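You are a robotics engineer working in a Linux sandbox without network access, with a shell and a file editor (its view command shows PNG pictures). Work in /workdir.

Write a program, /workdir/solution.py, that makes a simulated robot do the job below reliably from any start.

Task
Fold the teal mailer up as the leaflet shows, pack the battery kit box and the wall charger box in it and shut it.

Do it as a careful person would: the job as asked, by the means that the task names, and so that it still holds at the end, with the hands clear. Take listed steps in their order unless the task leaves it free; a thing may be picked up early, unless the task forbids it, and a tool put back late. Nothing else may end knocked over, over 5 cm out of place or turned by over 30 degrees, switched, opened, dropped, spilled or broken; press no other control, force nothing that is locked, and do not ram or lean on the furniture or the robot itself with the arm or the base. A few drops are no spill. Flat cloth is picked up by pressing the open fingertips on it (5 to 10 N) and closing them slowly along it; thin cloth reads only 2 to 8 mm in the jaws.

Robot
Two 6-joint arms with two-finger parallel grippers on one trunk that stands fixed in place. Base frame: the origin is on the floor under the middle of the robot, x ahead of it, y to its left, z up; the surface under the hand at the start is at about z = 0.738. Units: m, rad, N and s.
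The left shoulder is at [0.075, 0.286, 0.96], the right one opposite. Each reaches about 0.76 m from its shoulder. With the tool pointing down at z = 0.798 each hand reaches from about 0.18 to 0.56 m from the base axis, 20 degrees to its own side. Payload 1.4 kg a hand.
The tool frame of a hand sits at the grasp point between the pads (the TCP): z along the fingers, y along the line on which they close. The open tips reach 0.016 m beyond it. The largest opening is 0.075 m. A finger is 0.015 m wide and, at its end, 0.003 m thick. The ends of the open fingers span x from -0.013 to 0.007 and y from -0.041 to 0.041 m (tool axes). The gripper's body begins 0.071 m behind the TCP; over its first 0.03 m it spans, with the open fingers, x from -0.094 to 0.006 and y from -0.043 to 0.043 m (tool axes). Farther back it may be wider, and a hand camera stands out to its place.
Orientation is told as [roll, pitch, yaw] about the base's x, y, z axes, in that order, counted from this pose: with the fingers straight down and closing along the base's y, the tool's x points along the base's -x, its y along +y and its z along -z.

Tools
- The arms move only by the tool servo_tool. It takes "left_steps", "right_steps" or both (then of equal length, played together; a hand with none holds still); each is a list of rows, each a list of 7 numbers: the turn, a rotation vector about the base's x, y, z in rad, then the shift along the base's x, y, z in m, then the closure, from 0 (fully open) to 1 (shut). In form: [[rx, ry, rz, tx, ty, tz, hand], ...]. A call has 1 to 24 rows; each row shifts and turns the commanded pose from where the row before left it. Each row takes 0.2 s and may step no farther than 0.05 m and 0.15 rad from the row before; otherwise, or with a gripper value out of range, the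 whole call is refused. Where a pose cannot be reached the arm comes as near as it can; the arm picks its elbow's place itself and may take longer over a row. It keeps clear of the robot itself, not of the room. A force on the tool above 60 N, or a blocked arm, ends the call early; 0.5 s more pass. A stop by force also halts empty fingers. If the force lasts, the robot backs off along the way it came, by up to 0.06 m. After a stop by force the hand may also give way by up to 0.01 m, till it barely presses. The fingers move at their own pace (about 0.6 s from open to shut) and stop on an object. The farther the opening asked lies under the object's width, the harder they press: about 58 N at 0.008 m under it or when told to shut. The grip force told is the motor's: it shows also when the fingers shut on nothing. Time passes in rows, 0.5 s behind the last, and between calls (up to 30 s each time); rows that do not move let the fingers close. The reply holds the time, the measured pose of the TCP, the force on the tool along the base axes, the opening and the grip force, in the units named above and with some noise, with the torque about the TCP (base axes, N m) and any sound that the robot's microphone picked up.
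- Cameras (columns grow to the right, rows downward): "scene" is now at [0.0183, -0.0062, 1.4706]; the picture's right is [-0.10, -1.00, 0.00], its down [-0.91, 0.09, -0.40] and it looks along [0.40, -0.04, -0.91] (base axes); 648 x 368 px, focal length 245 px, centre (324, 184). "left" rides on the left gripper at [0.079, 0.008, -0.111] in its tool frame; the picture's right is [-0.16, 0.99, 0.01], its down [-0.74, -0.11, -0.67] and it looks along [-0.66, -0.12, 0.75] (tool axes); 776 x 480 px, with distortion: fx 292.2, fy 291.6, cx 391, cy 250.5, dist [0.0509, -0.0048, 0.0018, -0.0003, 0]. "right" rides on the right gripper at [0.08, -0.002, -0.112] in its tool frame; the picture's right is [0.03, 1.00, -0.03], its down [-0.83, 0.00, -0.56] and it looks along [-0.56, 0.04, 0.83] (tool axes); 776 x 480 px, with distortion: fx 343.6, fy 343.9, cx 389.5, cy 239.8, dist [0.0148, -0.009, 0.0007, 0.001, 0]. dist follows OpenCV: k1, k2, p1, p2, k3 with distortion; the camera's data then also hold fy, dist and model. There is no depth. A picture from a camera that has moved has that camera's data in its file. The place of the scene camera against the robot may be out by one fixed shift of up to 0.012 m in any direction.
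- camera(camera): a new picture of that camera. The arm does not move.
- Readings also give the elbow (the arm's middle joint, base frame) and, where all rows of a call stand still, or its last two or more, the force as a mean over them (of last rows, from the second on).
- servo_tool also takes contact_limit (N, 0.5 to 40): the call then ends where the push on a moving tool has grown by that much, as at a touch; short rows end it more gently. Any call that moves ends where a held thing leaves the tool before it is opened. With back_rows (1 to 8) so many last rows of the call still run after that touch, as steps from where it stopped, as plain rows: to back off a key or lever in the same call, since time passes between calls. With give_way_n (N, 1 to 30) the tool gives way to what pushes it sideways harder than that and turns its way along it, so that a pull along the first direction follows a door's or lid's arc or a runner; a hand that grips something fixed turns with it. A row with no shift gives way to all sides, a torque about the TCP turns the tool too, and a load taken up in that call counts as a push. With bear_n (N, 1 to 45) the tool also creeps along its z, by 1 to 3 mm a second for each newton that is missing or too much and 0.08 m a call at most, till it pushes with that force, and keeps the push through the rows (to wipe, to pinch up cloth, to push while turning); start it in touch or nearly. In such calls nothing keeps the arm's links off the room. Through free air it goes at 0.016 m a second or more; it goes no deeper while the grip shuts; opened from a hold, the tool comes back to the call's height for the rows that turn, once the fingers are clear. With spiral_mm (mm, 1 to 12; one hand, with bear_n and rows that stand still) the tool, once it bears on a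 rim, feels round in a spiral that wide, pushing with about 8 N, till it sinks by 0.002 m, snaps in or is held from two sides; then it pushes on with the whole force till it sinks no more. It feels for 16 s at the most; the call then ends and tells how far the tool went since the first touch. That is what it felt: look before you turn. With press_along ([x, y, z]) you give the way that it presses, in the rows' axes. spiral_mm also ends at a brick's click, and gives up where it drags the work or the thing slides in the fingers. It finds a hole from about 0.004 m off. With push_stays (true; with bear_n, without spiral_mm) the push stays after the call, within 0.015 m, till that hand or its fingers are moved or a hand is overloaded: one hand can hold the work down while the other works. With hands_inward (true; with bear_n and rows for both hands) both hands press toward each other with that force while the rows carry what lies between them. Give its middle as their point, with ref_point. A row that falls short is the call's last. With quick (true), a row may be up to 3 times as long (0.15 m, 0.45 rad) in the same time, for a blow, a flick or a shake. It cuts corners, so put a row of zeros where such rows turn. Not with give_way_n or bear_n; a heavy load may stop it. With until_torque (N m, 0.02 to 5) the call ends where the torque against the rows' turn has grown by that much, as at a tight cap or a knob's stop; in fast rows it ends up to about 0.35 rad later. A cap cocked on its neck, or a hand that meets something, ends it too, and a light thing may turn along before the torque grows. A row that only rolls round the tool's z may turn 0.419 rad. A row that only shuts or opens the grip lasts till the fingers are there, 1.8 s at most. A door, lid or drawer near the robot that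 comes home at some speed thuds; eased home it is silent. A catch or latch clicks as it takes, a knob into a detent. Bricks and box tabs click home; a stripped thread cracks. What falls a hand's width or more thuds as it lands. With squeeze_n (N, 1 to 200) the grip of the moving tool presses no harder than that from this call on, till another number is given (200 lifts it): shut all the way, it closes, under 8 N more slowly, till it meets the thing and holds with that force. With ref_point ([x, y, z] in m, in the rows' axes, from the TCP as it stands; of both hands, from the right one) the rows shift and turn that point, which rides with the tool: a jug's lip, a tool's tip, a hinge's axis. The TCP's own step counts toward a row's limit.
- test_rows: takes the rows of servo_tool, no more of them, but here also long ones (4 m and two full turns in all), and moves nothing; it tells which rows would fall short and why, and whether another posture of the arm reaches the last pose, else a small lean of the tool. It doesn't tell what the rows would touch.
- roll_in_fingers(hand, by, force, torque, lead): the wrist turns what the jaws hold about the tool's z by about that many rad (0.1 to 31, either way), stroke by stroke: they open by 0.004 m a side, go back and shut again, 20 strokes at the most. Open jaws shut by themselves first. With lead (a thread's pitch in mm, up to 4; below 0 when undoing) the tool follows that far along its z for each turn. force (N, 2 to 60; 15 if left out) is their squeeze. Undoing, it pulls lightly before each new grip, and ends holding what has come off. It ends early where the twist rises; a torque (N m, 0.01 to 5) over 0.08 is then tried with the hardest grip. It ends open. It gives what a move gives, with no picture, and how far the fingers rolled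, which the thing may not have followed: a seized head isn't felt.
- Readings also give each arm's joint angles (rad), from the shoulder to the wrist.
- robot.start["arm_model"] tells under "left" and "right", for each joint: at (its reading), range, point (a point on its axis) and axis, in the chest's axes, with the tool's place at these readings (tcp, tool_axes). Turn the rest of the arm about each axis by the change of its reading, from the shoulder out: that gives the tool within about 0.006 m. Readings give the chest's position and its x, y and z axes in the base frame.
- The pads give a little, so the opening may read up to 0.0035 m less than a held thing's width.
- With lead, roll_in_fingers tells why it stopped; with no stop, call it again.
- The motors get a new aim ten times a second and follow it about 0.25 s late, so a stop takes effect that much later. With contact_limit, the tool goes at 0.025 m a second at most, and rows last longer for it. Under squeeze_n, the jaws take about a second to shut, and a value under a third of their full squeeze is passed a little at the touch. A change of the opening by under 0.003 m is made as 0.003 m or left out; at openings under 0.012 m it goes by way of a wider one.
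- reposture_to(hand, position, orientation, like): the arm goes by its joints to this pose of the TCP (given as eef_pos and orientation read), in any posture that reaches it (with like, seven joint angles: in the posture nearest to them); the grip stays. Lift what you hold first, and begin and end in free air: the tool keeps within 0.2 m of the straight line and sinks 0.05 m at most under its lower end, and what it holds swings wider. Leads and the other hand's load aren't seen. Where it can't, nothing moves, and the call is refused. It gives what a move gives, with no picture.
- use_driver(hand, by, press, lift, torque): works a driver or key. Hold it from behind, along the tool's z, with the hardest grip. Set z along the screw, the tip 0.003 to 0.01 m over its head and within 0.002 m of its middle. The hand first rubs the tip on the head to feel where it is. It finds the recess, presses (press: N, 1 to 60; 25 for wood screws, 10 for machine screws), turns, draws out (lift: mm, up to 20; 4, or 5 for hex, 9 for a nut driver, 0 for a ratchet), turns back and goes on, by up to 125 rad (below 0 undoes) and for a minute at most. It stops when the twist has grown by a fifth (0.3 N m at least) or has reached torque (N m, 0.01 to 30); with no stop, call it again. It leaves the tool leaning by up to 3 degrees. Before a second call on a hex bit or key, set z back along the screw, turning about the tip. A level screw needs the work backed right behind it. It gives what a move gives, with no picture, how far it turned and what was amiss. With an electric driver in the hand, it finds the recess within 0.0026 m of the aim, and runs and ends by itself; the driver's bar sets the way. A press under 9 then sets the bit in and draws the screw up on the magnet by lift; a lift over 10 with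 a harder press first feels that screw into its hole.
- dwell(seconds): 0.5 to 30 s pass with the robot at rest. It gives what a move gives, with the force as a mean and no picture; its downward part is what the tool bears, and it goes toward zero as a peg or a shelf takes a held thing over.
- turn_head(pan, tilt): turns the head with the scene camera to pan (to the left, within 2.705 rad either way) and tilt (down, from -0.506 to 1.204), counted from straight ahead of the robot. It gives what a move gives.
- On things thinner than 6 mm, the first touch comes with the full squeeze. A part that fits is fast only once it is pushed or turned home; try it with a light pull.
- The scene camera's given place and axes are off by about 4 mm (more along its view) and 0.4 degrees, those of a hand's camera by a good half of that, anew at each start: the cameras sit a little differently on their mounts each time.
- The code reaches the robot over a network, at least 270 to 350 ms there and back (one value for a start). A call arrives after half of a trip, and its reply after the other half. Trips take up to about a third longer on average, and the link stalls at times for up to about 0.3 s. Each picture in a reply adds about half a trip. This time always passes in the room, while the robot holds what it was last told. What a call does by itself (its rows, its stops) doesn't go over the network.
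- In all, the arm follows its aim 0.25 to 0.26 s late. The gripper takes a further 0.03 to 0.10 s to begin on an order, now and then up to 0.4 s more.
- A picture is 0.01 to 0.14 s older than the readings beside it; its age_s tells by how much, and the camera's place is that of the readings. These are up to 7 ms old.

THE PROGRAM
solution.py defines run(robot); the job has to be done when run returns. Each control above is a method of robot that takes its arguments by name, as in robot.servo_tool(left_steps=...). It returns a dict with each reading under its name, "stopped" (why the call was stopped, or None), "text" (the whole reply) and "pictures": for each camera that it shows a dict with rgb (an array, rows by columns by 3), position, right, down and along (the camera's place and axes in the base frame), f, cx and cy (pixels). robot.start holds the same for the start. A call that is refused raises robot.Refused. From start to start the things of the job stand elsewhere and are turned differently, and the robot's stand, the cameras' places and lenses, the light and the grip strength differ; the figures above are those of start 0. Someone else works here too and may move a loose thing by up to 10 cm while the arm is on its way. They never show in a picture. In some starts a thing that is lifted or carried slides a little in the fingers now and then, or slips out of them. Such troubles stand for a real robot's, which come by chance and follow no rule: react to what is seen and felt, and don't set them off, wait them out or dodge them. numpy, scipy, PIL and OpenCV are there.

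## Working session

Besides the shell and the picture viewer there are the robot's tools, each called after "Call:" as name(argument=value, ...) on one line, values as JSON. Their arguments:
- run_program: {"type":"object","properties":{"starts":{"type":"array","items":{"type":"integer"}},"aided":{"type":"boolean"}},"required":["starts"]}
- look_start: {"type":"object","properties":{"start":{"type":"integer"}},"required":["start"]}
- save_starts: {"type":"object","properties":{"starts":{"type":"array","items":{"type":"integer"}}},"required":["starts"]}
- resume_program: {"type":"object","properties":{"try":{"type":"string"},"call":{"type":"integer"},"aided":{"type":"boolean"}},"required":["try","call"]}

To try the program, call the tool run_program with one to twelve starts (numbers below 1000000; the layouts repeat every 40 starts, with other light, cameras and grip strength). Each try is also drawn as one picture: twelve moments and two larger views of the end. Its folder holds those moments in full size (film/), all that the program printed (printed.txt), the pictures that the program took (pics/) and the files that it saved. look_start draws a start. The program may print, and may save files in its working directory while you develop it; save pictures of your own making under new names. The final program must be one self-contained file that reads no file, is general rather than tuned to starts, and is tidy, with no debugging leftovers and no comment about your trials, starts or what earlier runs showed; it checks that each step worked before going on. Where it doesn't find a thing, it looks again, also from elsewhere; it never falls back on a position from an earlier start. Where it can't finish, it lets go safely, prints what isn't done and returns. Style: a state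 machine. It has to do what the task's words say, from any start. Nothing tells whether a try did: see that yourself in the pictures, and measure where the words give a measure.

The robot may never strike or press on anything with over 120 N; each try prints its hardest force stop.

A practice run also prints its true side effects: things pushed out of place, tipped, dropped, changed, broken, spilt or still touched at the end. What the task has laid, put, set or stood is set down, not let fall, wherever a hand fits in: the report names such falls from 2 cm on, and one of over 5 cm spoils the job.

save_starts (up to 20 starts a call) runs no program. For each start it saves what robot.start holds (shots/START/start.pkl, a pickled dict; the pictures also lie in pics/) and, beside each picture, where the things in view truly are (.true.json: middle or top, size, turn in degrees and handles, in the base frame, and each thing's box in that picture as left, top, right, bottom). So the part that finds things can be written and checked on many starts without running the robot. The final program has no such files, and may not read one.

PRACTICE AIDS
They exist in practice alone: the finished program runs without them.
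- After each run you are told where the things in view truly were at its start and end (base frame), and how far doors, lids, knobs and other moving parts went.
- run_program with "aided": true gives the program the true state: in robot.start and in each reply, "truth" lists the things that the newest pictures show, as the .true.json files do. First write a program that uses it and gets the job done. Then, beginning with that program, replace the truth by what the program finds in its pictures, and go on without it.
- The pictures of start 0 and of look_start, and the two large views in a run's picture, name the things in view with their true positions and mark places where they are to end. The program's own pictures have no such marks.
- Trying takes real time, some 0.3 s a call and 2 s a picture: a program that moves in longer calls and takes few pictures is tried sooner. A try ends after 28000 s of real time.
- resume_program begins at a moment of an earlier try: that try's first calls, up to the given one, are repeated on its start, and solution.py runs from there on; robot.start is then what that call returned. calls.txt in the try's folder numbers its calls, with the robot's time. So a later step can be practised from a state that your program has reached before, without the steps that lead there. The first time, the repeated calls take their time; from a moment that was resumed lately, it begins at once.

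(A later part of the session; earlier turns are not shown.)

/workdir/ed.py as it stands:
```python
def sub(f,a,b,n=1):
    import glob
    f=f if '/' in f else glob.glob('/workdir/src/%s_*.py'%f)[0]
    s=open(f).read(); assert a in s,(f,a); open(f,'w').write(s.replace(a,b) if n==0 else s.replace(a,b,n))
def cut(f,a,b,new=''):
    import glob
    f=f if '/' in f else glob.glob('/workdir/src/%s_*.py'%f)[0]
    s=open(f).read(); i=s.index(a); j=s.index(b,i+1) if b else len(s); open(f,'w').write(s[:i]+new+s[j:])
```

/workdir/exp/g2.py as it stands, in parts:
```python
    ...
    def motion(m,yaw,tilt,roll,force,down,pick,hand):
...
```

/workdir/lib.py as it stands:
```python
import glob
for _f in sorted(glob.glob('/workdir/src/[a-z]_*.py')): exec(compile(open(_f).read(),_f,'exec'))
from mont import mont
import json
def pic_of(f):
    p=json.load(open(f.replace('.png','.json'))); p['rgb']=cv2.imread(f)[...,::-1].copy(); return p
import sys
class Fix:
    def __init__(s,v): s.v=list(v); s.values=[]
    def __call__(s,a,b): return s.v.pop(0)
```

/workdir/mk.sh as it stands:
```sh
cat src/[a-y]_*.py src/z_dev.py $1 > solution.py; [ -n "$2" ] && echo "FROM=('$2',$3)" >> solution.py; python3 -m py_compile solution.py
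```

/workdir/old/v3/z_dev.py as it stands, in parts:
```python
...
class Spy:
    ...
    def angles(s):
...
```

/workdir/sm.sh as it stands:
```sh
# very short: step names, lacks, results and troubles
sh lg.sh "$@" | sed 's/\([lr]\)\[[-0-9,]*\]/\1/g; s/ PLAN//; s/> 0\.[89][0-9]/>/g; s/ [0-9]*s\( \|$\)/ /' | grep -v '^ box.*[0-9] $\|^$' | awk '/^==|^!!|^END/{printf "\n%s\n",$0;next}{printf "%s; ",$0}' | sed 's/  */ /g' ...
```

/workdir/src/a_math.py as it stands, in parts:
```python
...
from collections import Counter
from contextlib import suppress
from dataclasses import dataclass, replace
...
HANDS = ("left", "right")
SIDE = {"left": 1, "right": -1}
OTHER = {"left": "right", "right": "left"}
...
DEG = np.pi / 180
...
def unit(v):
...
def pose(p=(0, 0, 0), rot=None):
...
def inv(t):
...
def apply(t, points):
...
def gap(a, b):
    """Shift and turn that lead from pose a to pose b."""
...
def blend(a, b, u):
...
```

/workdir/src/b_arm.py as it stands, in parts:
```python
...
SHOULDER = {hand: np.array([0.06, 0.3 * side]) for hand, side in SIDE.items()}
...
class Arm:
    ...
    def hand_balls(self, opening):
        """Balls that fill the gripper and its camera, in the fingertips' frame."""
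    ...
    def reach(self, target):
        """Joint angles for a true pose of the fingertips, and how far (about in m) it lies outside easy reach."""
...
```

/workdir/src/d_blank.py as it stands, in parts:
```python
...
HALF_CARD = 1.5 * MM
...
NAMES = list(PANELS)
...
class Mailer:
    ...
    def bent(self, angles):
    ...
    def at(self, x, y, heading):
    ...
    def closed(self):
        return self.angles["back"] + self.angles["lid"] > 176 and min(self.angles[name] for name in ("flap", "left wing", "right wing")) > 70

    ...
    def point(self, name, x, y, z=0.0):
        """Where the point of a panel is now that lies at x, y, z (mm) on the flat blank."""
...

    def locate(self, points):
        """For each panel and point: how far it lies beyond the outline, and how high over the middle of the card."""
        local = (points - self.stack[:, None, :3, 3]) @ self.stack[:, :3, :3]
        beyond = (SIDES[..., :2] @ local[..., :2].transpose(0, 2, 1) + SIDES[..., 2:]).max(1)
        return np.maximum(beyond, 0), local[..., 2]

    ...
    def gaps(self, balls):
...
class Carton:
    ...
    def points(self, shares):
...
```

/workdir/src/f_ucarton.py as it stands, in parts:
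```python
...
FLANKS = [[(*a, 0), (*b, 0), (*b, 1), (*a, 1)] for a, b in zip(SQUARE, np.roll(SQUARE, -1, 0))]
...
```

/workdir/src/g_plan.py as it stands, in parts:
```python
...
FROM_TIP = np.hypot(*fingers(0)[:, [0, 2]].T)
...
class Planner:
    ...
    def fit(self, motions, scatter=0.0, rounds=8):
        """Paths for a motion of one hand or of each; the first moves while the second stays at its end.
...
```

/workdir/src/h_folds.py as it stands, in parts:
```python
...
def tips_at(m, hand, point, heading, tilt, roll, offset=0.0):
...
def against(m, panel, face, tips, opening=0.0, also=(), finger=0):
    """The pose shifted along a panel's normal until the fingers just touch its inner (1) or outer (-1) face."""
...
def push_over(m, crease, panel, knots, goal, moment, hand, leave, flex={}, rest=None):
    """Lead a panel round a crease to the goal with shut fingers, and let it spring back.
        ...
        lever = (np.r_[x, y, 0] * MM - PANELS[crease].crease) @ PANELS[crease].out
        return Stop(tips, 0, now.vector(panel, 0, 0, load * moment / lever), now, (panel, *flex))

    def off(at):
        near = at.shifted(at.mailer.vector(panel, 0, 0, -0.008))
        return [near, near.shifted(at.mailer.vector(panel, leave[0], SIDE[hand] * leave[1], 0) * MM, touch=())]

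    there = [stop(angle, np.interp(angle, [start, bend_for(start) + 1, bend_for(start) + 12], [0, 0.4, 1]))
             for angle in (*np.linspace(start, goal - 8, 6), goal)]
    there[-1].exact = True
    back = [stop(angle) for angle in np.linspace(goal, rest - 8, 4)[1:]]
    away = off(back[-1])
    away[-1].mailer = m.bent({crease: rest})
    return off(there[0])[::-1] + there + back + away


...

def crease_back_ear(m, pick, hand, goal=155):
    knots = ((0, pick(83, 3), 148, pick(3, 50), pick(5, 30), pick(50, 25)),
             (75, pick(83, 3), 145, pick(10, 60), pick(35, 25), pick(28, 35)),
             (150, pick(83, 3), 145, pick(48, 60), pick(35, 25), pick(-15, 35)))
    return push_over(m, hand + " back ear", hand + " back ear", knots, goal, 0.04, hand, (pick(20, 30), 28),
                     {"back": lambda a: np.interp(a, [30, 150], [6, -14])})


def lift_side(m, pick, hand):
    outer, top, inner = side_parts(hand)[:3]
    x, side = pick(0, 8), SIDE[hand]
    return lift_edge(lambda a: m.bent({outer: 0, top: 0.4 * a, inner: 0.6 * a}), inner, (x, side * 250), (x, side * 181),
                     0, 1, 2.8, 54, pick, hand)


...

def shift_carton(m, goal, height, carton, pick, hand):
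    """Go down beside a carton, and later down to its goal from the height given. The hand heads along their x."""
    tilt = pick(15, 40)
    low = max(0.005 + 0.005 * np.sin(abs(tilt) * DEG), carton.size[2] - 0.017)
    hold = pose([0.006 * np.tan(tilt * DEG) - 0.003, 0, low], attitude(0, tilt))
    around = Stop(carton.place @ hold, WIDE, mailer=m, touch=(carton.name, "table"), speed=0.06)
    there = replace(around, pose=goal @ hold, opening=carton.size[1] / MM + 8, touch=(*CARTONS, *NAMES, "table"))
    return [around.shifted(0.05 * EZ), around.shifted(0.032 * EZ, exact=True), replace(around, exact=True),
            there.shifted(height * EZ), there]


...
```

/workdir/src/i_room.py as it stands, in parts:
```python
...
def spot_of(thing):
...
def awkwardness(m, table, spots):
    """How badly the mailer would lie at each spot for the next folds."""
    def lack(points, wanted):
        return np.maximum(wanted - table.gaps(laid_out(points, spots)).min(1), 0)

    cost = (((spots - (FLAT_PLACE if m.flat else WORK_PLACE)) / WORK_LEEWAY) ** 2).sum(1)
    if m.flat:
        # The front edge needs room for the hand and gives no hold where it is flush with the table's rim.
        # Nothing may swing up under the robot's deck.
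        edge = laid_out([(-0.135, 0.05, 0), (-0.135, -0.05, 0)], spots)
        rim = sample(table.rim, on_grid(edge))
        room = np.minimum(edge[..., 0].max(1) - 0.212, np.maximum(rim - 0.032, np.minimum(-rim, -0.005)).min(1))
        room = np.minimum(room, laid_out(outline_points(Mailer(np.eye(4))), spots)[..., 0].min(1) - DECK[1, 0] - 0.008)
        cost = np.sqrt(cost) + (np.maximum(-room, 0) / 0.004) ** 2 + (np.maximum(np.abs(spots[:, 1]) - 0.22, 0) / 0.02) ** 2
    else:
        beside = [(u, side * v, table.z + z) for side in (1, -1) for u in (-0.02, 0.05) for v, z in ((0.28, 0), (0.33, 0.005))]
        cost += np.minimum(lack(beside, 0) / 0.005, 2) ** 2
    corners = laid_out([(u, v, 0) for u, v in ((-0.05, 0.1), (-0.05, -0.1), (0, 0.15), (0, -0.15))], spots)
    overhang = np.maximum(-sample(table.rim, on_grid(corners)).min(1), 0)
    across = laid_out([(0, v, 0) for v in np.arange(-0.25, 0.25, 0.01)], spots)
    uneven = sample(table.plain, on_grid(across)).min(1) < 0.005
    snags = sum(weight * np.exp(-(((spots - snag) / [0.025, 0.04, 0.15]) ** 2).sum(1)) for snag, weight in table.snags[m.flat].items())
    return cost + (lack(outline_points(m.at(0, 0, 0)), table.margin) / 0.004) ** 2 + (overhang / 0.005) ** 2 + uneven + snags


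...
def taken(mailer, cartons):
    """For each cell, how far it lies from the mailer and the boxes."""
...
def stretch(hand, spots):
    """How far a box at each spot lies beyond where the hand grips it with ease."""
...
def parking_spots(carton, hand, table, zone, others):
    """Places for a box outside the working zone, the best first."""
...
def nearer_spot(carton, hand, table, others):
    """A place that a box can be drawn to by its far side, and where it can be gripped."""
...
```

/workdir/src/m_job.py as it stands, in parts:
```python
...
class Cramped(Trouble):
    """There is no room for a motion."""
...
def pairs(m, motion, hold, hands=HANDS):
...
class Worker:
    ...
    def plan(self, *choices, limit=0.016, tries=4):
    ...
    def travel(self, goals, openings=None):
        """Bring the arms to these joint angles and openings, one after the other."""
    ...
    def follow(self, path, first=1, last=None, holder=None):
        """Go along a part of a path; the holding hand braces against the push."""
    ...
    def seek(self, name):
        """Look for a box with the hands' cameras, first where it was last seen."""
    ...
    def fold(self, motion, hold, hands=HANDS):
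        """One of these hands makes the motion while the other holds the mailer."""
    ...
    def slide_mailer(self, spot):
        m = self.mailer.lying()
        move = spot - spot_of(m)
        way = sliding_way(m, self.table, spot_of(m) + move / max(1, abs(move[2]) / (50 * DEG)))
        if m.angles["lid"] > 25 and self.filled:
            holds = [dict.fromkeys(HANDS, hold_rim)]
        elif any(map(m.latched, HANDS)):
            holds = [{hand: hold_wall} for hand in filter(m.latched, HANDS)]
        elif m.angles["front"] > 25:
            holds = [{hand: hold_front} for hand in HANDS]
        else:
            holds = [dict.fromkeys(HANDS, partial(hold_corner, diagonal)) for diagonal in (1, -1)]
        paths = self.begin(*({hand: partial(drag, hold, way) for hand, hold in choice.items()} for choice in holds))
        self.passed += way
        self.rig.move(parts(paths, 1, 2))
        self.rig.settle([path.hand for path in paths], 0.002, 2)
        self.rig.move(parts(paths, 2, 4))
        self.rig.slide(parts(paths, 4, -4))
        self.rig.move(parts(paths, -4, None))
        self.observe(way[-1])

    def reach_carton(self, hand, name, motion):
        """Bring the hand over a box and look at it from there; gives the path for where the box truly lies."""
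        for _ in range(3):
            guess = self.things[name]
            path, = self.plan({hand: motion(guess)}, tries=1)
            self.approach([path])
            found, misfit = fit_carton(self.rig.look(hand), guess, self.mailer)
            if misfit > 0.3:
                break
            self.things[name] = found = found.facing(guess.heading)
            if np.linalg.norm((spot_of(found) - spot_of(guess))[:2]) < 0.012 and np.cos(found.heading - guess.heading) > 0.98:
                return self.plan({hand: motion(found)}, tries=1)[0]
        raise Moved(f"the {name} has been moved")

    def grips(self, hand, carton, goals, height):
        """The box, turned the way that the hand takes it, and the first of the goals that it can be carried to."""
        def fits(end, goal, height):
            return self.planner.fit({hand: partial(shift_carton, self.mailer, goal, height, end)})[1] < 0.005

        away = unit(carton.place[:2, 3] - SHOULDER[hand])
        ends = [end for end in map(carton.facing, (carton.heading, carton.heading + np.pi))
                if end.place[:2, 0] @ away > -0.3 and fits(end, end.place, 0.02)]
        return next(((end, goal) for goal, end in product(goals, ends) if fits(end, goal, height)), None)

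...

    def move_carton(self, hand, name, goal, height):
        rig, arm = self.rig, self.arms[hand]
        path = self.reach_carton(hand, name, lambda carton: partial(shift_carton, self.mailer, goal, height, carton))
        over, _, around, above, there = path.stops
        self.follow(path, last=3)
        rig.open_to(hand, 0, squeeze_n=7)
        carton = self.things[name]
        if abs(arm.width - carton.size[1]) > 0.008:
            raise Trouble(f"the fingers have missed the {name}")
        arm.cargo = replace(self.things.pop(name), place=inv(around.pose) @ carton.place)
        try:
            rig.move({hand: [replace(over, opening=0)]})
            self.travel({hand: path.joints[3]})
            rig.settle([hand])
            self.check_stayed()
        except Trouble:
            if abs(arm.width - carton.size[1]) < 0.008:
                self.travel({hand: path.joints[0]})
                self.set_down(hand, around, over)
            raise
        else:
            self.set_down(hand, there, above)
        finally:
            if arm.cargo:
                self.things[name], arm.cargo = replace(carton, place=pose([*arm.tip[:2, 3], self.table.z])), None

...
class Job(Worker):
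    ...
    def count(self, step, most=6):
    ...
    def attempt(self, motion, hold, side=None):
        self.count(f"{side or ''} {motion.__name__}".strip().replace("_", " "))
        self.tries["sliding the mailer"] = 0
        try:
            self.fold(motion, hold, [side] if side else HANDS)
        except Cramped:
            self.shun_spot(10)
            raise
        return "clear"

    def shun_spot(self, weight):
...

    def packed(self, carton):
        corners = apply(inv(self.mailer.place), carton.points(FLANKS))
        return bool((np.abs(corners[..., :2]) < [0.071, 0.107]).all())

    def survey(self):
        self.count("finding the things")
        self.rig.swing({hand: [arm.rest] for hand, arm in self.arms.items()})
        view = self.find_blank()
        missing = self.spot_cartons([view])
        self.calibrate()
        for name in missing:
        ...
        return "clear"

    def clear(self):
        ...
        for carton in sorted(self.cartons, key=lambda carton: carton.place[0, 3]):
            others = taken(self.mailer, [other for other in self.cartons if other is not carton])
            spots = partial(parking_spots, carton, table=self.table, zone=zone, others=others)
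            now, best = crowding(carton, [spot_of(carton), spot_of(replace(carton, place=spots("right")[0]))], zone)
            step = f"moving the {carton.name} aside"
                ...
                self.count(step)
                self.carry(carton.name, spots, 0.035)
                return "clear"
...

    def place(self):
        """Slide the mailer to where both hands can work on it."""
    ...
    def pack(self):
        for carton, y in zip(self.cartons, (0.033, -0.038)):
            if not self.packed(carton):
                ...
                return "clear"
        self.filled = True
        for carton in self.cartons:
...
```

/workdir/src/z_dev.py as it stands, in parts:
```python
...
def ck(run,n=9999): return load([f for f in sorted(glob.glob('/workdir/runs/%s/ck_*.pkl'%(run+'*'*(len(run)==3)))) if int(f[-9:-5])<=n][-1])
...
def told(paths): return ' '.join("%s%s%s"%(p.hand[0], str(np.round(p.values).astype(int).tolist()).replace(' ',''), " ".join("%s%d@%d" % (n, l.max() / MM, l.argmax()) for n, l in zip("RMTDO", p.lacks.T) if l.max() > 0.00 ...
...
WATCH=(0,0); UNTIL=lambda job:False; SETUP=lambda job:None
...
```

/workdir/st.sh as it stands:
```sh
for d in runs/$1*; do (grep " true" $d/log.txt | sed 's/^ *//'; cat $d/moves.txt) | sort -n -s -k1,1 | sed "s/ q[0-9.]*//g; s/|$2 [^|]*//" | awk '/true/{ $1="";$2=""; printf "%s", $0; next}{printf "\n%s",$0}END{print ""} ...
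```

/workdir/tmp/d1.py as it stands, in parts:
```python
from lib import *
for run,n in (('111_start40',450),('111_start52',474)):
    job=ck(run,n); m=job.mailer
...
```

```bash
cd /workdir && python3 - <<'E'
from ed import *
sub('d','''    def locate(self, points):''','''    def contains(self, points):
        return bool((np.abs(apply(inv(self.place), points)[..., :2]) < [0.071, 0.107]).all())

    def locate(self, points):''')
sub('h','''def shift_carton(m, goal, height, carton, pick, hand):
    """Go down beside a carton, and later down to its goal from the height given. The hand heads along their x."""
    tilt = pick(15, 40)
''','''def shift_carton(m, goal, packing, carton, pick, hand):
    """Go down beside a box, and later down to its goal. The hand heads along their x; to pack, it leans back from the lid."""
    tilt, height = pick(33, 7) if packing else pick(15, 40), 0.09 if m.contains(goal[:3, 3]) else 0.035
''')
cut('m','    def grips(self','    def move_carton','''    def fits(self, hand, carton, goal, packing):
        return self.planner.fit({hand: partial(shift_carton, self.mailer, goal, packing, carton)})[1] < 0.006

    def grips(self, hand, carton, packing=False):
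        """The box, turned each way that the hand can take it."""
        away = unit(carton.place[:2, 3] - SHOULDER[hand])
        return [end for end in map(carton.facing, (carton.heading, carton.heading + np.pi))
                if end.place[:2, 0] @ away > -0.3 and self.fits(hand, end, end.place, packing)]

    def beside(self, carton):
        return taken(self.mailer, [other for other in self.cartons if other is not carton])

    def carry(self, name, goals_for):
        """Carry a box to the first that suits of a hand's goals; a box that can't be gripped is drawn nearer instead."""
        carton, gripped = self.things[name], False
        distance = {hand: np.linalg.norm(carton.place[:2, 3] - SHOULDER[hand]) for hand in HANDS}
        for hand in sorted(HANDS, key=lambda hand: distance[hand] + 0.1 * SIDE[hand]):
            if stretch(hand, spot_of(carton)[None])[0] > 0.11:
                continue
            self.travel({OTHER[hand]: self.arms[OTHER[hand]].rest})
            ends = self.grips(hand, carton)
            gripped |= bool(ends)
            for goal in goals_for(hand) if ends else ():
                packing = self.mailer.contains(goal[:3, 3])
                for end in ends:
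                    if self.fits(hand, end, goal, packing):
                        self.handling, self.things[name] = name, end
                        self.move_carton(hand, name, partial(shift_carton, self.mailer, goal, packing))
                        return self.seek(name)
        hand = min(HANDS, key=distance.get)
        if gripped and distance[hand] < 0.45:
            raise Cramped(f"the {name} can't be carried to its place")
        self.travel({OTHER[hand]: self.arms[OTHER[hand]].rest})
        self.handling, goal = name, nearer_spot(carton, hand, self.table, self.beside(carton))
        self.follow(self.reach_carton(hand, name, partial(draw_carton, self.mailer, goal)))
        self.things[name] = replace(carton, place=goal)
        return self.seek(name)

''')
sub('m','''    def move_carton(self, hand, name, goal, height):
        rig, arm = self.rig, self.arms[hand]
        path = self.reach_carton(hand, name, lambda carton: partial(shift_carton, self.mailer, goal, height, carton))
''','''    def move_carton(self, hand, name, motion):
        rig, arm = self.rig, self.arms[hand]
        path = self.reach_carton(hand, name, motion)
''')
sub('m','{hand: motion(guess)}','{hand: partial(motion, guess)}')
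sub('m','{hand: motion(found)}','{hand: partial(motion, found)}')
cut('m','    def packed(self','    def survey(self','''    def packing_goals(self, carton, side, hand):
        """The box's place in the mailer or, if the hand can't take it at the slant for that, places where it can."""
        if self.grips(hand, carton, True):
            return [self.mailer.place @ pose([0.002, side * (0.06 - carton.size[1] / 2), HALF_CARD])]
        spots = parking_spots(carton, hand, self.table, taken(self.mailer, []) - 0.08, self.beside(carton))
        return (spot for spot in spots if self.grips(hand, replace(carton, place=spot), True))

''')
sub('m','''            others = taken(self.mailer, [other for other in self.cartons if other is not carton])
            spots = partial(parking_spots, carton, table=self.table, zone=zone, others=others)
''','''            spots = partial(parking_spots, carton, table=self.table, zone=zone, others=self.beside(carton))
''')
sub('m','self.carry(carton.name, spots, 0.035)','self.carry(carton.name, spots)')
cut('m','''        for carton, y in zip(self.cartons''','        self.filled = True','''        m = self.mailer
        near, far = sorted(self.cartons, key=lambda carton: np.linalg.norm(gap(carton.place, m.place)[0]))
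        for carton, other in ((near, far), (far, near)):
            if not m.contains(carton.points(FLANKS)):
                self.count(f"packing the {carton.name}", 8)
                mine, others = (apply(inv(m.place), box.place[:3, 3])[1] for box in (carton, other))
                side = np.sign(mine * (not m.contains(other.place[:3, 3])) - others)
                with self.needing_room():
                    self.carry(carton.name, partial(self.packing_goals, carton, side))
                return "clear"
''')
sub('m','''        self.tries["sliding the mailer"] = 0
        try:
            self.fold(motion, hold, [side] if side else HANDS)
        except Cramped:
            self.shun_spot(10)
            raise
        return "clear"
''','''        with self.needing_room():
            self.fold(motion, hold, [side] if side else HANDS)
        return "clear"

    @contextmanager
    def needing_room(self):
        """A step that finds no room gets the mailer moved elsewhere."""
        self.tries["sliding the mailer"] = 0
        try:
            yield
        except Cramped:
            self.shun_spot(10)
            raise
''')
sub('a','import suppress','import contextmanager, suppress')
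sub('i','''    else:
        beside = [(u, side''','''    elif all(map(m.latched, HANDS)):
        # Either hand has to reach all of the inside.
        cost += (np.maximum(np.abs(spots[:, 1]) - 0.075, 0) / 0.012) ** 2
    else:
        beside = [(u, side''')
E
head -20 src/a_math.py; sh sm.sh 111_start41 111_start49 111_start63
```

```text
import heapq
import re
from collections import Counter
from contextlib import contextmanager, suppress
from dataclasses import dataclass, replace
from functools import partial
from itertools import product

import cv2
import numpy as np
from scipy.linalg import block_diag
from scipy.optimize import least_squares
from scipy.spatial.distance import cdist
from scipy.spatial.transform import Rotation

HANDS = ("left", "right")
SIDE = {"left": 1, "right": -1}
OTHER = {"left": "right", "right": "left"}
MM = 1e-3
DEG = np.pi / 180
== runs/111_start41/log.txt
 box w 278,-210 -61 was 278,-219 -62; 94 drag l r > @342,122/2.9; box w 278,-219 -62 was 278,-210 -61; 111 drag l r > @341,111/15.3; 164 lift_front r l > tilt8.5 B=9; 182 drag l r > @375,73/1.6; 198 drag l r > @375,120/3.6; 216 drag l r > @372,69/2.3 tilt1.5; 232 raise_front l r > @374,71/1.1 F=44 B=27; 252 drag r > @410,117/-0.3; 269 raise_back rM3@2 l > B=43; 281 crease_back rM3@7 l > B=82 lBE=-18 rBE=-18; 299 crease_back rM3@6 l > B=87; 318 crease_front r lR4@2 B5@5 > F=83 rFE=-4; 335 crease_back_ear l r > B=76 lBE=84; 351 twist_front_ear l r > lFE=84; 369 crease_back_ear r l > B=69 rBE=83; 384 twist_front_ear r l > rFE=85; 402 lift_side l r >; 418 lift_side r l >; 436 stand_back l r > B=88; 448 lift_side r l >; 464 fold_side l r; [481] heard: click, click > F=89 lO=87; 492 fold_side r l B5@19; 
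!! sides: the side wall has slipped from the fingers > rO=7(10) > 0.77 rO=-1
522 pull_side r l > 0.78 rO=28; 536 fold_side r l B4@18; 
!! sides: the side wall has slipped from the fingers > rO=21 > 0.78
562 fold_side r l B4@18; 
!! sides: the side wall has slipped from the fingers > > 0.78
588 fold_side r l B4@18; 
!! sides: the side wall has slipped from the fingers > > 0.78
614 fold_side r l B3@18 ; 
!! sides: the side wall has slipped from the fingers > > 0.78
644 fold_side r l B5@18 ; 
!! sides: the side wall has slipped from the fingers > > 0.78
END clear 673 real 1795 cpu 252
== runs/111_start49/log.txt
63 draw_carton r; 66 draw_carton r; box w 506,-211 111 was 514,-205 112; 96 drag l r > @406,113/4.7; 114 lift_front r l > tilt8.1 B=8; 131 raise_front r l > @429,104/4.5 F=38 B=26; 149 raise_back r l > B=43; 162 crease_back lM3@10 r > B=77 lid=9; 179 crease_back lM3@6 r > B=85 lBE=-4(-10); 198 crease_front r lR9@2 M3@0 B11@9 > @442,111/12.5 F=76 lFE=-17 rBE=-10; 215 drag l > @427,85/-0.0 lBE=-11; 229 crease_front l rR11@2 M6@1 B6@0 > F=86 rFE=-16; 244 crease_back_ear l r > B=70 lBE=86; 260 twist_front_ear l r > lFE=84; 278 crease_back_ear r l > @453,92/6.9 rBE=63 rW=62; 293 drag l > @431,88/0.0; 308 crease_back_ear r l > rBE=88; 322 twist_front_ear r l > @428,88/-1.1 rFE=85; 340 lift_side l r >; 355 lift_side r l >; 370 stand_back r l > B=82; 382 fold_side l r; 
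!! sides: an arm finds no free way > >
394 fold_side l r; [409] LEFT; [416] heard: click, click > @434,85/0.1 B=88 lO=87; 428 lean_lid r l > lid=-2; 441 lift_side r l >; 456 drag l > 0.79 @428,85/0.4; 471 fold_side rM18@15 O4@1 l B4@19; 
!! sides: there is no room for a motion > >
482 drag l > @426,160/-0.1; 496 fold_side rM24@13 lM6@1 B6@0; 
!! sides: there is no room for a motion > > 0.79
507 drag l > 0.79 @422,21/0.2; 523 fold_side rM18@15 O33@1 l B4@19 ; 
!! sides: there is no room for a motion > 0.79 > 0.79
533 drag l > 0.79 @427,115/-7.7; 547 fold_side rM18@15 O7@1 l B4@19; 
!! sides: there is no room for a motion > >
557 drag l > 0.78 @428,204/-0.1; 572 fold_side rM18@15 l B5@19; 
!! sides: there is no room for a motion > 0.77 > 0.78
END clear 583 real 1563 cpu 266
== runs/111_start63/log.txt
65 draw_carton l; 68 draw_carton l; 71 draw_carton l; 
!! clear: the mailer has been moved > @321,348/1.0 >
154 drag l r > @366,150/12.9; 210 lift_front r l > tilt8.5 B=9; 229 drag l r > @403,87/11.3 tilt5.8; 245 drag l r > @381,96/14.1 tilt5.7; 263 raise_front r l > @391,96/16.2 F=39 B=27; 282 drag r; 
!! place: the fingers have caught something > @383,86/-0.3 tilt20.6 F=44 > tilt20.7
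308 hold_base l > @378,86/-0.3; 317 drag l > @419,44/-4.3; 336 raise_back r l > B=42; 348 crease_back r l > B=74 lid=7 lBE=-9 rBE=-3(-9); 364 crease_back r l > B=87 rBE=-5(-13); 383 crease_front r lR10@2 M13@0 B13@7 ; [388] right OOR the arm would meet the other arm; sho; [390] left OOR the arm would meet the other arm; shor; [390] right OOR the arm would meet the other arm; sho; [391] left OOR the arm would meet the other arm; shor; [397] left OOR the arm would meet the robot's body; ; [397] stopped in row 4 (left hand): the force on the tool passed its limit at 73 N (the readings are from after the ; 
!! walls: stopped in row 4 (left hand): the force on the tool passed its limit at 73 N (the readings are from after the stop) > > rBE=-13
411 crease_front r lR5@2 M6@1 B10@7 > F=86 lFE=-18 rFE=-5(-14); 428 crease_back_ear l r > B=72 lFE=-18(-56) lBE=81 rFE=-11; 444 twist_front_ear l r > lFE=183(-56); 462 crease_back_ear r l > lFE=183(-56) rBE=85; 477 twist_front_ear r l > lFE=183(-56) rFE=85; 495 lift_side l r > lFE=183(-56); 511 lift_side r l > lFE=183(-56); 528 stand_back r l > B=88 lFE=183(-56); 540 fold_side l r; [556] LEFT; [558] heard: click, click > 0.79 lFE=183(-67) lBE=80(90) lO=90; 571 lean_lid r l > 0.76 lid=-2 lFE=90(-67); 584 fold_side r l B5@19; [611] heard: click, click > 0.71 rFE=83(90) rBE=84(90) rO=88; box w 424,10 176 was 418,6 -5; 692 twist_wing l r > 0.65 lW=56; 711 twist_wing r l > 0.64 rW=54; 728 twist_flap rR3@11 l > 0.66 flap=79; 745 lead_wings l r > 0.72 @441,45/-2.8 lid=54 lFE=90(-69) lW=87 rW=85(88); 763 drag l r > 0.65 @427,61/-5.4 lid=34 lFE=90(-69); 780 tuck_flap r l > lid=91 flap=95(89) lFE=90(-69); 
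END done 806 real 2083 cpu 255
```

```bash
cd /workdir && cat exp/w2.py; ls runs/111_start49 runs/111_start63 runs/111_start41 runs/111_start40| grep ck_0[2-5] | sed 's/ck_0//; s/_.pkl//' | tr '\n' ' '; cat > exp/w2.py <<'E'
MOST=1; STEP=True; WATCH=(278,400,'scene'); UNTIL=lambda job: job.rig.robot.n>285
E
sh mk.sh exp/w2.py 111_start49 278
```

```text
MOST=1; STEP=True; WATCH=(533,600,'scene'); UNTIL=lambda job: job.tries['left fold side']>0
213 225 240 260 275 295 313 329 347 364 380 394 423 449 463 476 487 500 512 527 533 216 232 252 269 281 299 318 335 351 369 384 402 418 436 448 464 492 509 522 536 549 562 575 588 215 229 244 260 278 293 308 322 340 355 370 382 383 394 428 441 456 471 482 496 507 523 533 547 557 572 583 210 229 245 263 282 296 308 317 336 348 364 383 397 411 428 444 462 477 495 511 528 540 571 584 
```

Call:
resume_program(try="111_start49", call=278, aided=true)

```text
start 49: the program ran to its end; ended at 763 s after 44 calls; force stops 0; side effects: none; picture: runs/112_start49/film.png
truly, at the start (base frame, m): teal mailer middle [0.447, 0.158, 0.743], turned -133.0 degrees; battery kit box middle [0.364, -0.176, 0.751], turned -142.0 degrees; teal mailer inside top [0.45, 0.156, 0.745], turned -133.0 degrees; wall charger box middle [0.612, -0.173, 0.755], turned 112.0 degrees; teal mailer front wall middle [0.374, 0.227, 0.743], turned to 0.0 degrees (shut 90.0, open 0.0); teal mailer right front ear middle [0.282, 0.129, 0.743], turned to -0.0 degrees (shut 90.0, open 0.0); teal mailer right outer wall middle [0.349, 0.054, 0.743], turned to 0.0 degrees (shut 90.0, open 0.0); teal mailer right wall top middle [0.323, 0.027, 0.743], turned to 0.0 degrees (shut 90.0, open 0.0); teal mailer right inner wall middle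 [0.297, 0.0, 0.743], turned to 0.0 degrees (shut 90.0, open 0.0); teal mailer back wall middle [0.521, 0.089, 0.743], turned to -0.0 degrees (shut 90.0, open 0.0); teal mailer left front ear middle [0.467, 0.325, 0.743], turned to -0.0 degrees (shut 90.0, open 0.0); teal mailer right back ear middle [0.427, -0.008, 0.743], turned to 0.0 degrees (shut 90.0, open 0.0); lens ring middle [0.426, -0.456, 0.756], turned -125.0 degrees; teal mailer left outer wall middle [0.545, 0.262, 0.743], turned to 0.0 degrees (shut 90.0, open 0.0); lens ring middle [0.452, -0.418, 0.756], turned -125.0 degrees; loudspeaker middle [0.464, -0.488, 0.758], turned -125.0 degrees
truly, at the end (base frame, m): teal mailer middle [0.41, 0.097, 0.743], turned -96.0 degrees; battery kit box middle [0.321, -0.318, 0.751], turned 120.0 degrees; teal mailer inside top [0.414, 0.096, 0.745], turned -96.0 degrees; wall charger box middle [0.324, -0.44, 0.755], turned -90.0 degrees; teal mailer left lid wing middle [0.495, 0.21, 0.878], turned to -12.5 degrees (shut 90.0, open 0.0); teal mailer tuck flap middle [0.469, 0.09, 0.972], turned to -0.0 degrees (shut 90.0, open 0.0); teal mailer right lid wing middle [0.49, -0.018, 0.88], turned to -71.9 degrees (shut 90.0, open 0.0); teal mailer lid middle [0.477, 0.089, 0.877], turned to 8.5 degrees (shut 90.0, open 0.0); teal mailer left back ear middle [0.461, 0.199, 0.779], turned to 85.3 degrees (shut 90.0, open 0.0); teal mailer left front ear middle [0.382, 0.208, 0.779], turned to 84.0 degrees (shut 90.0, open 0.0); teal mailer right back ear middle [0.448, -0.038, 0.778], turned to 35.8 degrees (shut 90.0, open 0.0); teal mailer left outer wall middle [0.426, 0.239, 0.746], turned to 4.7 degrees (shut 90.0, open 0.0); teal mailer left wall top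 middle [0.43, 0.276, 0.749], turned to -0.4 degrees (shut 90.0, open 0.0); teal mailer right front ear middle [0.318, -0.028, 0.775], turned to -16.9 degrees (shut 90.0, open 0.0); teal mailer left inner wall middle [0.434, 0.313, 0.752], turned to 0.0 degrees (shut 90.0, open 0.0); teal mailer right outer wall middle [0.395, -0.046, 0.743], turned to 0.0 degrees (shut 90.0, open 0.0)
truly, parts that move: teal mailer front wall turns from 90 (shut) to 0 (open) degrees: 0 at the start, 0 to 149.6 on the way, 83.9 at the end; teal mailer right front ear turns from 90 (shut) to 0 (open) degrees: -0 at the start, -36.6 to -0 on the way, -16.9 at the end; teal mailer right outer wall turns from 90 (shut) to 0 (open) degrees: 0 at the start, -3.1 to 1.8 on the way, 0 at the end; teal mailer right wall top turns from 90 (shut) to 0 (open) degrees: 0 at the start, -0.4 to 0.6 on the way, -0 at the end; teal mailer right inner wall turns from 90 (shut) to 0 (open) degrees: 0 at the start, 0 to 0.9 on the way, 0.2 at the end; teal mailer back wall turns from 90 (shut) to 0 (open) degrees: -0 at the start, -0 to 148.2 on the way, 85.8 at the end; teal mailer left front ear turns from 90 (shut) to 0 (open) degrees: -0 at the start, -39.2 to 157.9 on the way, 84 at the end; teal mailer right back ear turns from 90 (shut) to 0 (open) degrees: 0 at the start, -26.6 to 70.4 on the way, 35.8 at the end
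```

```bash
cd /workdir && head -3 runs/112_start49/log.txt; sh st.sh 112 r | cut -c1-170; ls runs/112_start49/pics | grep png | tr '\n' ' '
```

```text
resumed /workdir/runs/111_start49/ck_0278_.pkl
278 PLAN crease_back_ear r[83,3,2,54,83,8,35,29,83,48,35,-15,20] l[0,200,85,35]  0s
   283 true @495,88,743/0
282 |l -2,200,6 e-2.1,-0.2,0.6 F-0,-1,3 p0,0,0 w74.9  @495,88,743/0
284 |l -4,199,1 e-4.3,-0.7,-4.5 F-1,-2,28 p0,0,-28 w74.9  @495,88,743/0
287 |l -4,199,1 e-4.4,-0.8,-4.5 F-1,-2,29 p0,0,-28 w74.9   @495,88,743/0
289 |l -4,199,1 e-4.4,-0.8,-4.5 F-1,-1,30 p0,0,-28 w74.9   @495,88,743/0 rBE=-8
291 |l -5,199,1 e-4.6,-0.8,-4.4 F-1,-0,29 p0,-0,-28 w74.9   @495,88,745/0 B=79 rBE=17
293 |l -4,199,1 e-4.4,-1.0,-4.2 F-1,-0,29 p0,-0,-28 w74.9   @495,88,745/0 B=82 rBE=48
295 |l -4,199,1 e-4.4,-0.7,-4.6 F-1,-1,29 p0,-0,-28 w74.9   @495,89,761/0 B=83 lO=9 rBE=55
297 |l -4,199,1 e-4.2,-0.4,-4.5 F-1,0,28 p-0,-0,-28 w74.9   @495,96,784/0 B=90 lW=-9 lO=22 rBE=25 rW=-30
299 |l -5,201,1 e-5.0,0.9,-4.6 F1,-1,29 p-0,-0,-28 w74.9   @492,92,771/-1 B=91 lid=15 lW=-21 lO=15 rBE=36 rW=-129
301 |l -5,201,1 e-5.0,0.9,-4.6 F1,-0,29 p-0,-0,-28 w74.9   @492,92,771/-1 B=91 lid=15 lW=-22 lO=15 rBE=28 rW=-132
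303 |l -7,200,1 e-7.0,0.2,-4.4 F2,-0,29 p0,0,-28 w74.9   @483,87,760/-3 B=92 lid=15 lW=-17 lO=9 rBE=57 rW=-122
305 |l -7,200,1 e-7.1,0.2,-4.3 F2,2,30 p0,0,-28 w74.9   @483,86,754/-3 B=92 lW=-17 lO=6 rBE=70 rW=-93
307 |l -7,200,1 e-7.0,0.2,-4.3 F2,2,30 p0,0,-28 w74.9   @483,86,748/-3 B=90 lO=2 rBE=59 rW=-72
309 |l -7,200,1 e-7.0,0.3,-4.3 F2,2,31 p0,0,-28 w74.9   @483,86,747/-3 B=90 rBE=50 rW=-72
311 |l -7,200,1 e-7.1,0.2,-4.3 F2,1,31 p0,0,-28 w74.9   @483,86,747/-3 B=90 rBE=50 rW=-72
313 |l -0,201,7 e0.0,1.4,1.5 F-1,0,-0 p0,0,0 w74.9  @480,86,745/-5 B=87 rBE=48 rW=-72
315 |l 3,201,39 e2.8,1.7,-0.6 F-1,-0,-1 p0,0,0 w74.9  @480,86,745/-5 B=87 lW=-12 lO=5 rBE=43 rW=-72
325_scene.png 328_scene.png 330_scene.png 332_scene.png 335_scene.png 337_scene.png 339_scene.png 341_scene.png 343_scene.png 345_scene.png 347_scene.png 349_scene.png 351_scene.png 353_scene.png 355_scene.png 357_scene.png 359_scene.png 361_scene.png 363_scene.png 367_left.png 368_right.png 369_scene.png 
```

```bash
cd /workdir && cat st.sh; grep -o '^[0-9]*\||r [^|]*' runs/112_start49/moves.txt | tr '\n' ' ' | sed 's/ q[-0-9.]* /\n/g' | head -20; python3 - <<'E'
import cv2,numpy as np
ims=[cv2.resize(cv2.imread(f'/workdir/runs/112_start49/pics/{n}_scene.png')[90:290,230:450],None,fx=2.2,fy=2.2,interpolation=cv2.INTER_CUBIC) for n in (335,339,341,343,345,347)]
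cv2.imwrite('/workdir/tmp/a.png',np.vstack([np.hstack(ims[:3]),np.hstack(ims[3:])]))
E
```

```text
for d in runs/$1*; do (grep " true" $d/log.txt | sed 's/^ *//'; cat $d/moves.txt) | sort -n -s -k1,1 | sed "s/ q[0-9.]*//g; s/|$2 [^|]*//" | awk '/true/{ $1="";$2=""; printf "%s", $0; next}{printf "\n%s",$0}END{print ""}' | grep '|'; done
282 284 287 |r 102,-141,4 e-2.2,1.1,-0.0 F5,-1,-3 p0,0,0 w0.0
289 |r 95,-142,5 e-1.8,1.6,-1.8 F5,0,-3 p0,0,0 w0.0
291 |r 61,-146,18 e-3.8,1.7,1.0 F5,-1,-1 p-1,0,0 w0.0
293 |r 38,-134,22 e-6.8,2.5,-2.4 F3,0,-2 p-1,1,0 w0.0
295 |r 60,-115,50 e23.3,-1.7,19.9 F2,-5,3 p-0,1,0 w0.0
297 |r 109,-89,97 e68.8,3.8,64.5 F1,-9,9 p0,1,-0 w0.0
299 |r 115,-83,79 e61.7,-8.8,50.8 F2,-10,9 p1,1,-0 w0.0
301 |r 118,-83,80 e59.5,-12.8,54.2 F0,-12,10 p1,0,-0 w0.0
303 |r 83,-102,48 e44.0,-18.0,21.1 F8,-3,1 p0,0,0 w0.0
305 |r 46,-108,28 e11.7,-7.9,-1.0 F3,0,-2 p0,0,0 w0.0
307 |r 37,-121,23 e1.4,-4.6,-5.4 F2,1,-2 p0,0,0 w0.0
309 |r 41,-127,24 e4.3,-2.1,-3.5 F2,1,-2 p0,0,0 w0.0
311 |r 24,-130,57 e6.7,0.4,0.9 F3,1,-1 p0,0,0 w0.0
313 315 
```

View /workdir/tmp/a.png

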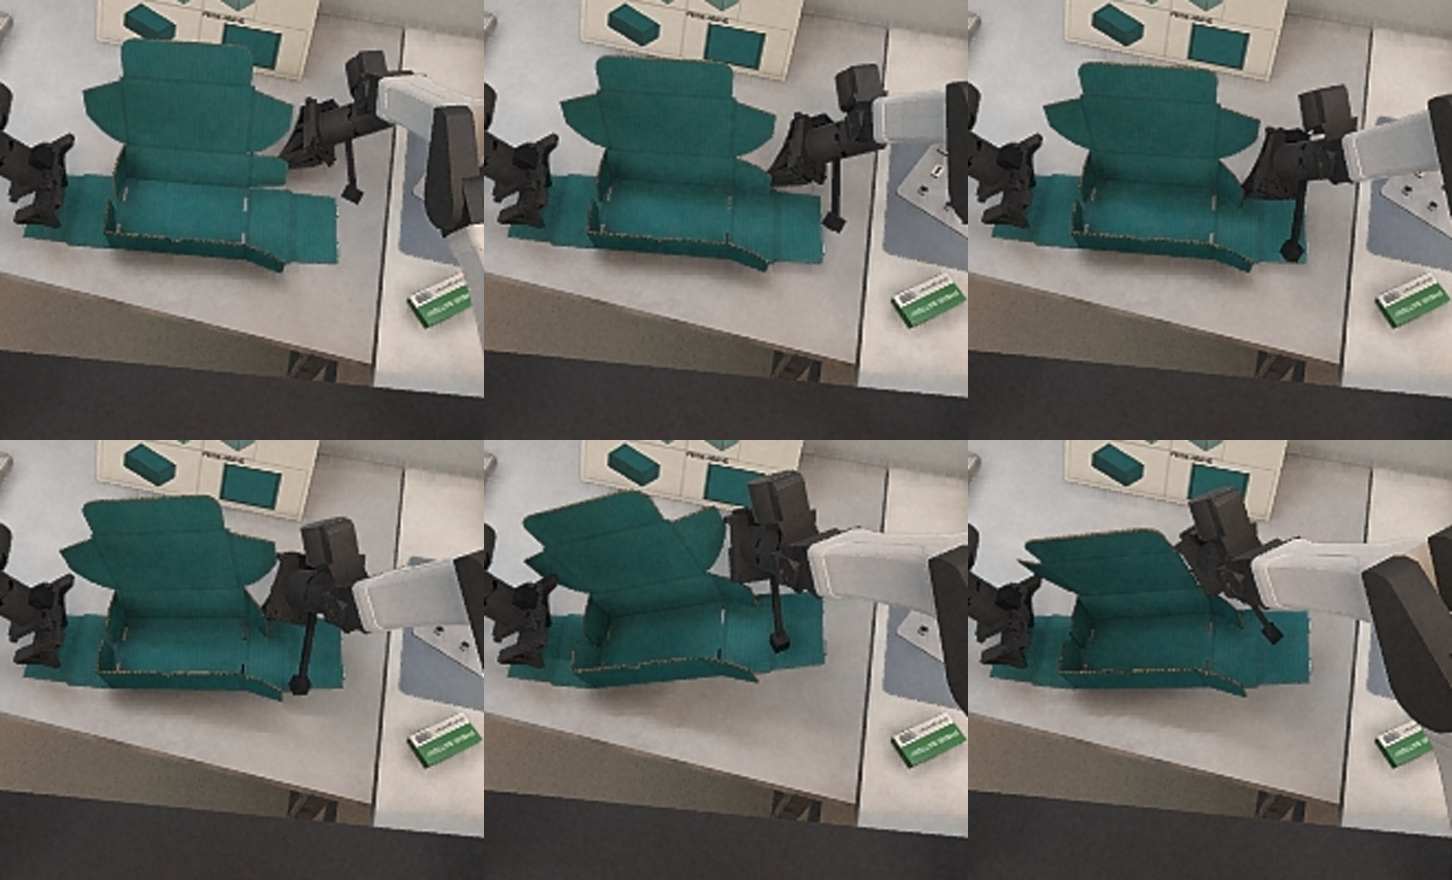

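```bash
cd /workdir && python3 - <<'E'
from ed import *
cut('h','def crease_back_ear','def lift_side','''def crease_back_ear(m, pick, hand, goal=155):
    """The hand keeps outside the wing until it is in front of it. The limp wall is first drawn upright and then pushed back."""
    knots = ((0, 83, 148, pick(3, 30), pick(12, 25), pick(54, 15)), (45, 83, 147, pick(5, 40), pick(32, 15), pick(50, 15)),
             (90, 83, 145, pick(20, 50), pick(40, 12), pick(28, 25)), (150, 83, 145, pick(48, 60), pick(35, 25), pick(-15, 35)))
    return push_over(m, hand + " back ear", hand + " back ear", knots, goal, 0.04, hand, (pick(20, 30), 28),
                     {"back": lambda a: np.interp(a, [60, 90, 150], [89, 85, 69]) - m.angles["back"]})


''')
sub('h','for angle in (*np.linspace(start, goal - 8, 6), goal)]','for angle in (*np.linspace(start, goal - 8, 4 + int((goal - start) / 30)), goal)]')
E
cat > tmp/d3.py <<'E'
from lib import *
def dense(job,p,m):
    arm=job.arms[p.hand]; out=[]
    for a,b in zip(p.stops,p.stops[1:]):
        g=[]
        for u in np.linspace(0,1,6):
            balls=carry(blend(a.pose,b.pose,u),arm.hand_balls(0))
            g.append([min(m.bent({'back':w}).gaps(balls)[NAMES.index(n)].min() for w in ((68,76,84,90) if a.mailer.angles[p.hand+' back ear']<90 else (68,76,84))) for n in (p.hand+' wing','lid',p.hand+' front ear','front')])
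        out.append(np.min(g,0))
    return (np.array(out).T*1000).round().astype(int)
for run,n,hand in (('111_start49',278,'right'),('111_start40',275,'left'),('111_start63',428,'left'),('111_start52',329,'right'),('111_start52',296,'left')):
    job=ck(run,n); m=job.mailer
    p=job.plan(*pairs(m,crease_back_ear,hold_side,[hand]),limit=9); print(run,spot_of(m)*[1000,1000,57],m.angles['back'],told(p))
    print([round(s.mailer.angles[hand+' back ear']) for s in p[0].stops]); print(dense(job,p[0],m))
E
python3 - < tmp/d3.py
```

```text
111_start49 [427.   85.6   0.5] 70.64303898950611 r[9,6,56,4,27,53,-4,37,22,37,31,-19,20] l[0,200,85,35]
[-11, -11, -11, 8, 28, 48, 68, 88, 107, 127, 147, 155, 130, 104, 79, 79, 87]
[[ 43  42  41  42  36   8  -3  -6  -1  -1  20  -3  -5   1  -6  -6]
 [ 52  51  50  50  49  47  27  -4  -2  -3  -4  -5  -5   6  36  40]
 [131 127 104  64  30   9   9  13  11  11  13  11  11  12  12  12]
 [165 159 141 119  90  59  32  25  25  22  21  21  24  24  38  44]]
111_start40 [424.8  75.3   1.5] 83.71045331546657 l[5,9,55,7,31,50,2,44,24,48,32,-30,20] r[0,200,85,35]
[-16, -16, -16, 5, 25, 45, 66, 86, 106, 127, 147, 155, 130, 104, 79, 79, 87]
[[ 34  34  35  40  37  15   9   4  15  19  34  25  18  18  11  11]
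 [ 49  48  48  50  49  46  40  14  15  16  21  20  19  28  41  44]
 [108 104  92  61  37  19  16  16  11  13  19  12  11  18  18  19]
 [150 148 141 120  98  62  38  34  32  26  26  26  26  34  45  44]]
111_start63 [419.6  44.5  -4.4] 86.14315686414093 l[4,10,54,14,30,51,15,47,32,17,36,-33,18] r[0,200,85,35]
[-14, -14, -14, 6, 26, 47, 67, 87, 107, 127, 147, 155, 130, 104, 79, 79, 87]
[[ 33  33  35  38  32  14   4   0  14  15  34  23  16  14   4   9]
 [ 47  47  47  50  49  46  41  13  14   8   3   3  20  29  43  46]
 [103  99  87  68  51  28  12   9  12  15  14  14  11  11  18  23]
 [141 140 136 121 104  71  39  37  22  17  12  12  22  33  51  49]]
111_start52 [416.5 174.5   0.8] 69.27419692209818 r[6,6,55,1,32,50,8,40,22,43,31,-22,20] l[0,200,84,35]
[-9, -9, -9, 11, 30, 50, 69, 89, 108, 128, 147, 155, 130, 104, 79, 79, 87]
[[ 42  41  41  40  36   9   3  -5   9  12  31   8   5   4  -3  -3]
 [ 54  51  50  50  48  44  29   7   9   9   9   6   5  17  33  37]
 [114 110  82  40  17  13  14  13  11  13  15  13  11  12  13  13]
 [157 155 135 101  75  57  43  39  34  33  33  34  34  41  52  58]]
111_start52 [417.7 173.9   0.4] 83.74381438276704 l[-1,11,54,3,32,51,16,41,28,12,31,-30,20] r[0,200,85,35]
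[-9, -9, -9, 10, 30, 49, 69, 88, 108, 127, 147, 155, 130, 104, 79, 79, 87]
[[ 38  38  40  41  37  12   1  -4  10  12  32  18  11   9   0   3]
 [ 49  48  48  50  49  44  34   8  11   2  -4  -4  16  23  40  43]
 [ 81  77  59  36  23  19  17  17  19  20  20  18  19  18  18  19]
 [129 127 116  97  81  64  44  31  24  17  11  11  26  38  52  50]]
```

```bash
cd /workdir && cat > tmp/d4.py <<'E'
from lib import *
job=ck('111_start40',275); m0=job.mailer.bent({'left back ear':-12,'right back ear':-12,'left front ear':-10,'right front ear':-10})
A=[0,45,90,150]
ang=np.arange(-10,156,11.)
spots=[(0.425,0.07,0),(0.417,0.15,0),(0.42,0.03,-4*DEG)]
def tipsof(m,hand,a,wall,v):
    now=m.bent({hand+' back ear':a,'back':wall})
    turn=[np.interp(a,A,c) for c in v[2:].reshape(4,3).T]
    t=tips_at(m,hand,now.point(hand+' back ear',v[0],SIDE[hand]*v[1]),*turn)
    u=against(now,hand+' back ear',-1,t)
    return now,u,np.linalg.norm(u[:3,3]-t[:3,3])
def ev(v,show=False):
    R=[]
    hb=job.arms['right'].hand_balls(0)
    for a in ang:
        hi=np.interp(a,[60,90,150],[90,86,76]); lo=np.interp(a,[60,90,150],[72,66,62])
        now,t,sh=tipsof(m0,'right',a,(hi+lo)/2,v); b=carry(t,hb)
        g=np.min([now.bent(d).gaps(b).min(1) for d in ({'back':hi,'lid':4,'front':88},{'back':lo,'front':70})],0)
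        w=min(g[NAMES.index(n)] for n in ('right wing','lid','flap')); f=min(g[NAMES.index(n)] for n in ('right front ear','front'))
        tab=(b[len(FROM_TIP):,2]-b[len(FROM_TIP):,3]).min()-job.planner.table
        rs=[max(job.arms[h].reach(tipsof(m0.at(*s),h,a,(hi+lo)/2,v)[1])[1] for s in spots) for h in HANDS]
        if show: print(int(a),*[int(x*1000) for x in (w,f,tab,sh,*rs)])
        R+=[max(0.03-w,0)/.005,max(0.03-f,0)/.005,max(0.03-tab,0)/.005,max(sh-0.010,0)/.002,*[max(r,0)/.002 for r in rs]]
    return np.r_[R,(v-v0)/np.r_[30,3,[60]*12],np.diff(v[2:].reshape(4,3),axis=0).ravel()/30]
np.set_printoptions(precision=0)
for x in (83,120):
    v0=np.array([x,147,3,12,54,5,32,50,20,40,28,48,35,-15.])
    r=least_squares(ev,v0,diff_step=None,x_scale=10,max_nfev=25,bounds=([80,140]+[-120]*12,[124,156]+[120]*12),jac=lambda v:(lambda f:np.array([(ev(v+0.5*e)-f)/0.5 for e in np.eye(14)]).T)(ev(v)))
    print(r.cost,r.x); ev(r.x,True)
E
time python3 - < tmp/d4.py
```

```text
13.646212557420592 [109. 155.   5.   9.  48.  19.  52.  51.  36.  59.   6.  63.  30. -32.]
-10 29 102 67 10 0 -19
1 31 96 69 9 -4 -19
12 33 74 66 9 -17 -20
23 38 59 62 9 -13 -21
34 37 45 45 8 -10 -18
45 38 28 27 7 -8 -10
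56 25 29 28 6 -13 -9
67 21 28 28 4 -13 -8
78 20 27 27 3 -10 -8
89 29 27 26 4 -8 -8
100 32 31 41 5 -10 -13
111 35 29 58 6 -12 -18
122 36 38 73 6 -13 -24
133 33 39 86 5 -14 -29
144 29 35 95 5 -15 -33
155 23 39 94 4 -15 -36
17.071771058437452 [117. 156.  -2.   9.  59. -18.  22.  60. -18.  45.  23.  47.  35. -39.]
-10 40 90 55 10 -2 -10
1 42 85 56 9 -5 -11
12 42 65 57 9 -10 -14
23 41 49 58 8 -9 -19
34 39 38 58 8 -10 -17
45 38 32 58 7 -12 -10
56 32 28 72 7 -14 -8
67 27 26 78 7 -10 -8
78 23 26 74 7 -7 -11
89 32 23 67 6 -5 -16
100 28 27 75 4 -10 -24
111 24 28 84 4 -14 -31
122 24 28 90 6 -16 -37
133 30 27 94 6 -16 -37
144 25 28 94 6 -13 -34
155 19 28 87 4 -12 -32
real	1m25.520s
user	1m25.590s
sys	0m0.068s
```

```bash
cd /workdir && sed -i 's/^for x in (83,120):/for x in (108,):/; s/v0=np.array(\[x,147.*/v0=np.array([x,151,-2,9,59,-10,28,58,-8,47,20,47,35,-35.])/; s/bounds=(\[80,140\]/bounds=([107,150]/; s/\[124,156\]/[110,152]/; s/max(sh-0.010,0)/max(sh-0.013,0)/' tmp/d4.py && python3 - < tmp/d4.py
```

```text
23.15403210423419 [109. 152.  -2.   8.  59. -15.  17.  63. -15.  48.  16.  52.  27. -43.]
-10 41 90 46 13 0 -10
1 43 86 48 11 -3 -10
12 44 69 47 10 -9 -12
23 44 52 47 9 -8 -14
34 43 36 46 7 -7 -18
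45 41 29 45 7 -7 -15
56 32 27 64 7 -19 -11
67 21 22 73 7 -13 -11
78 18 20 66 8 -8 -14
89 32 17 53 7 -5 -19
100 28 20 65 4 -10 -26
111 23 22 78 6 -14 -33
122 23 25 89 8 -17 -39
133 29 29 96 8 -17 -34
144 28 28 89 6 -15 -32
155 23 26 79 5 -14 -30
```

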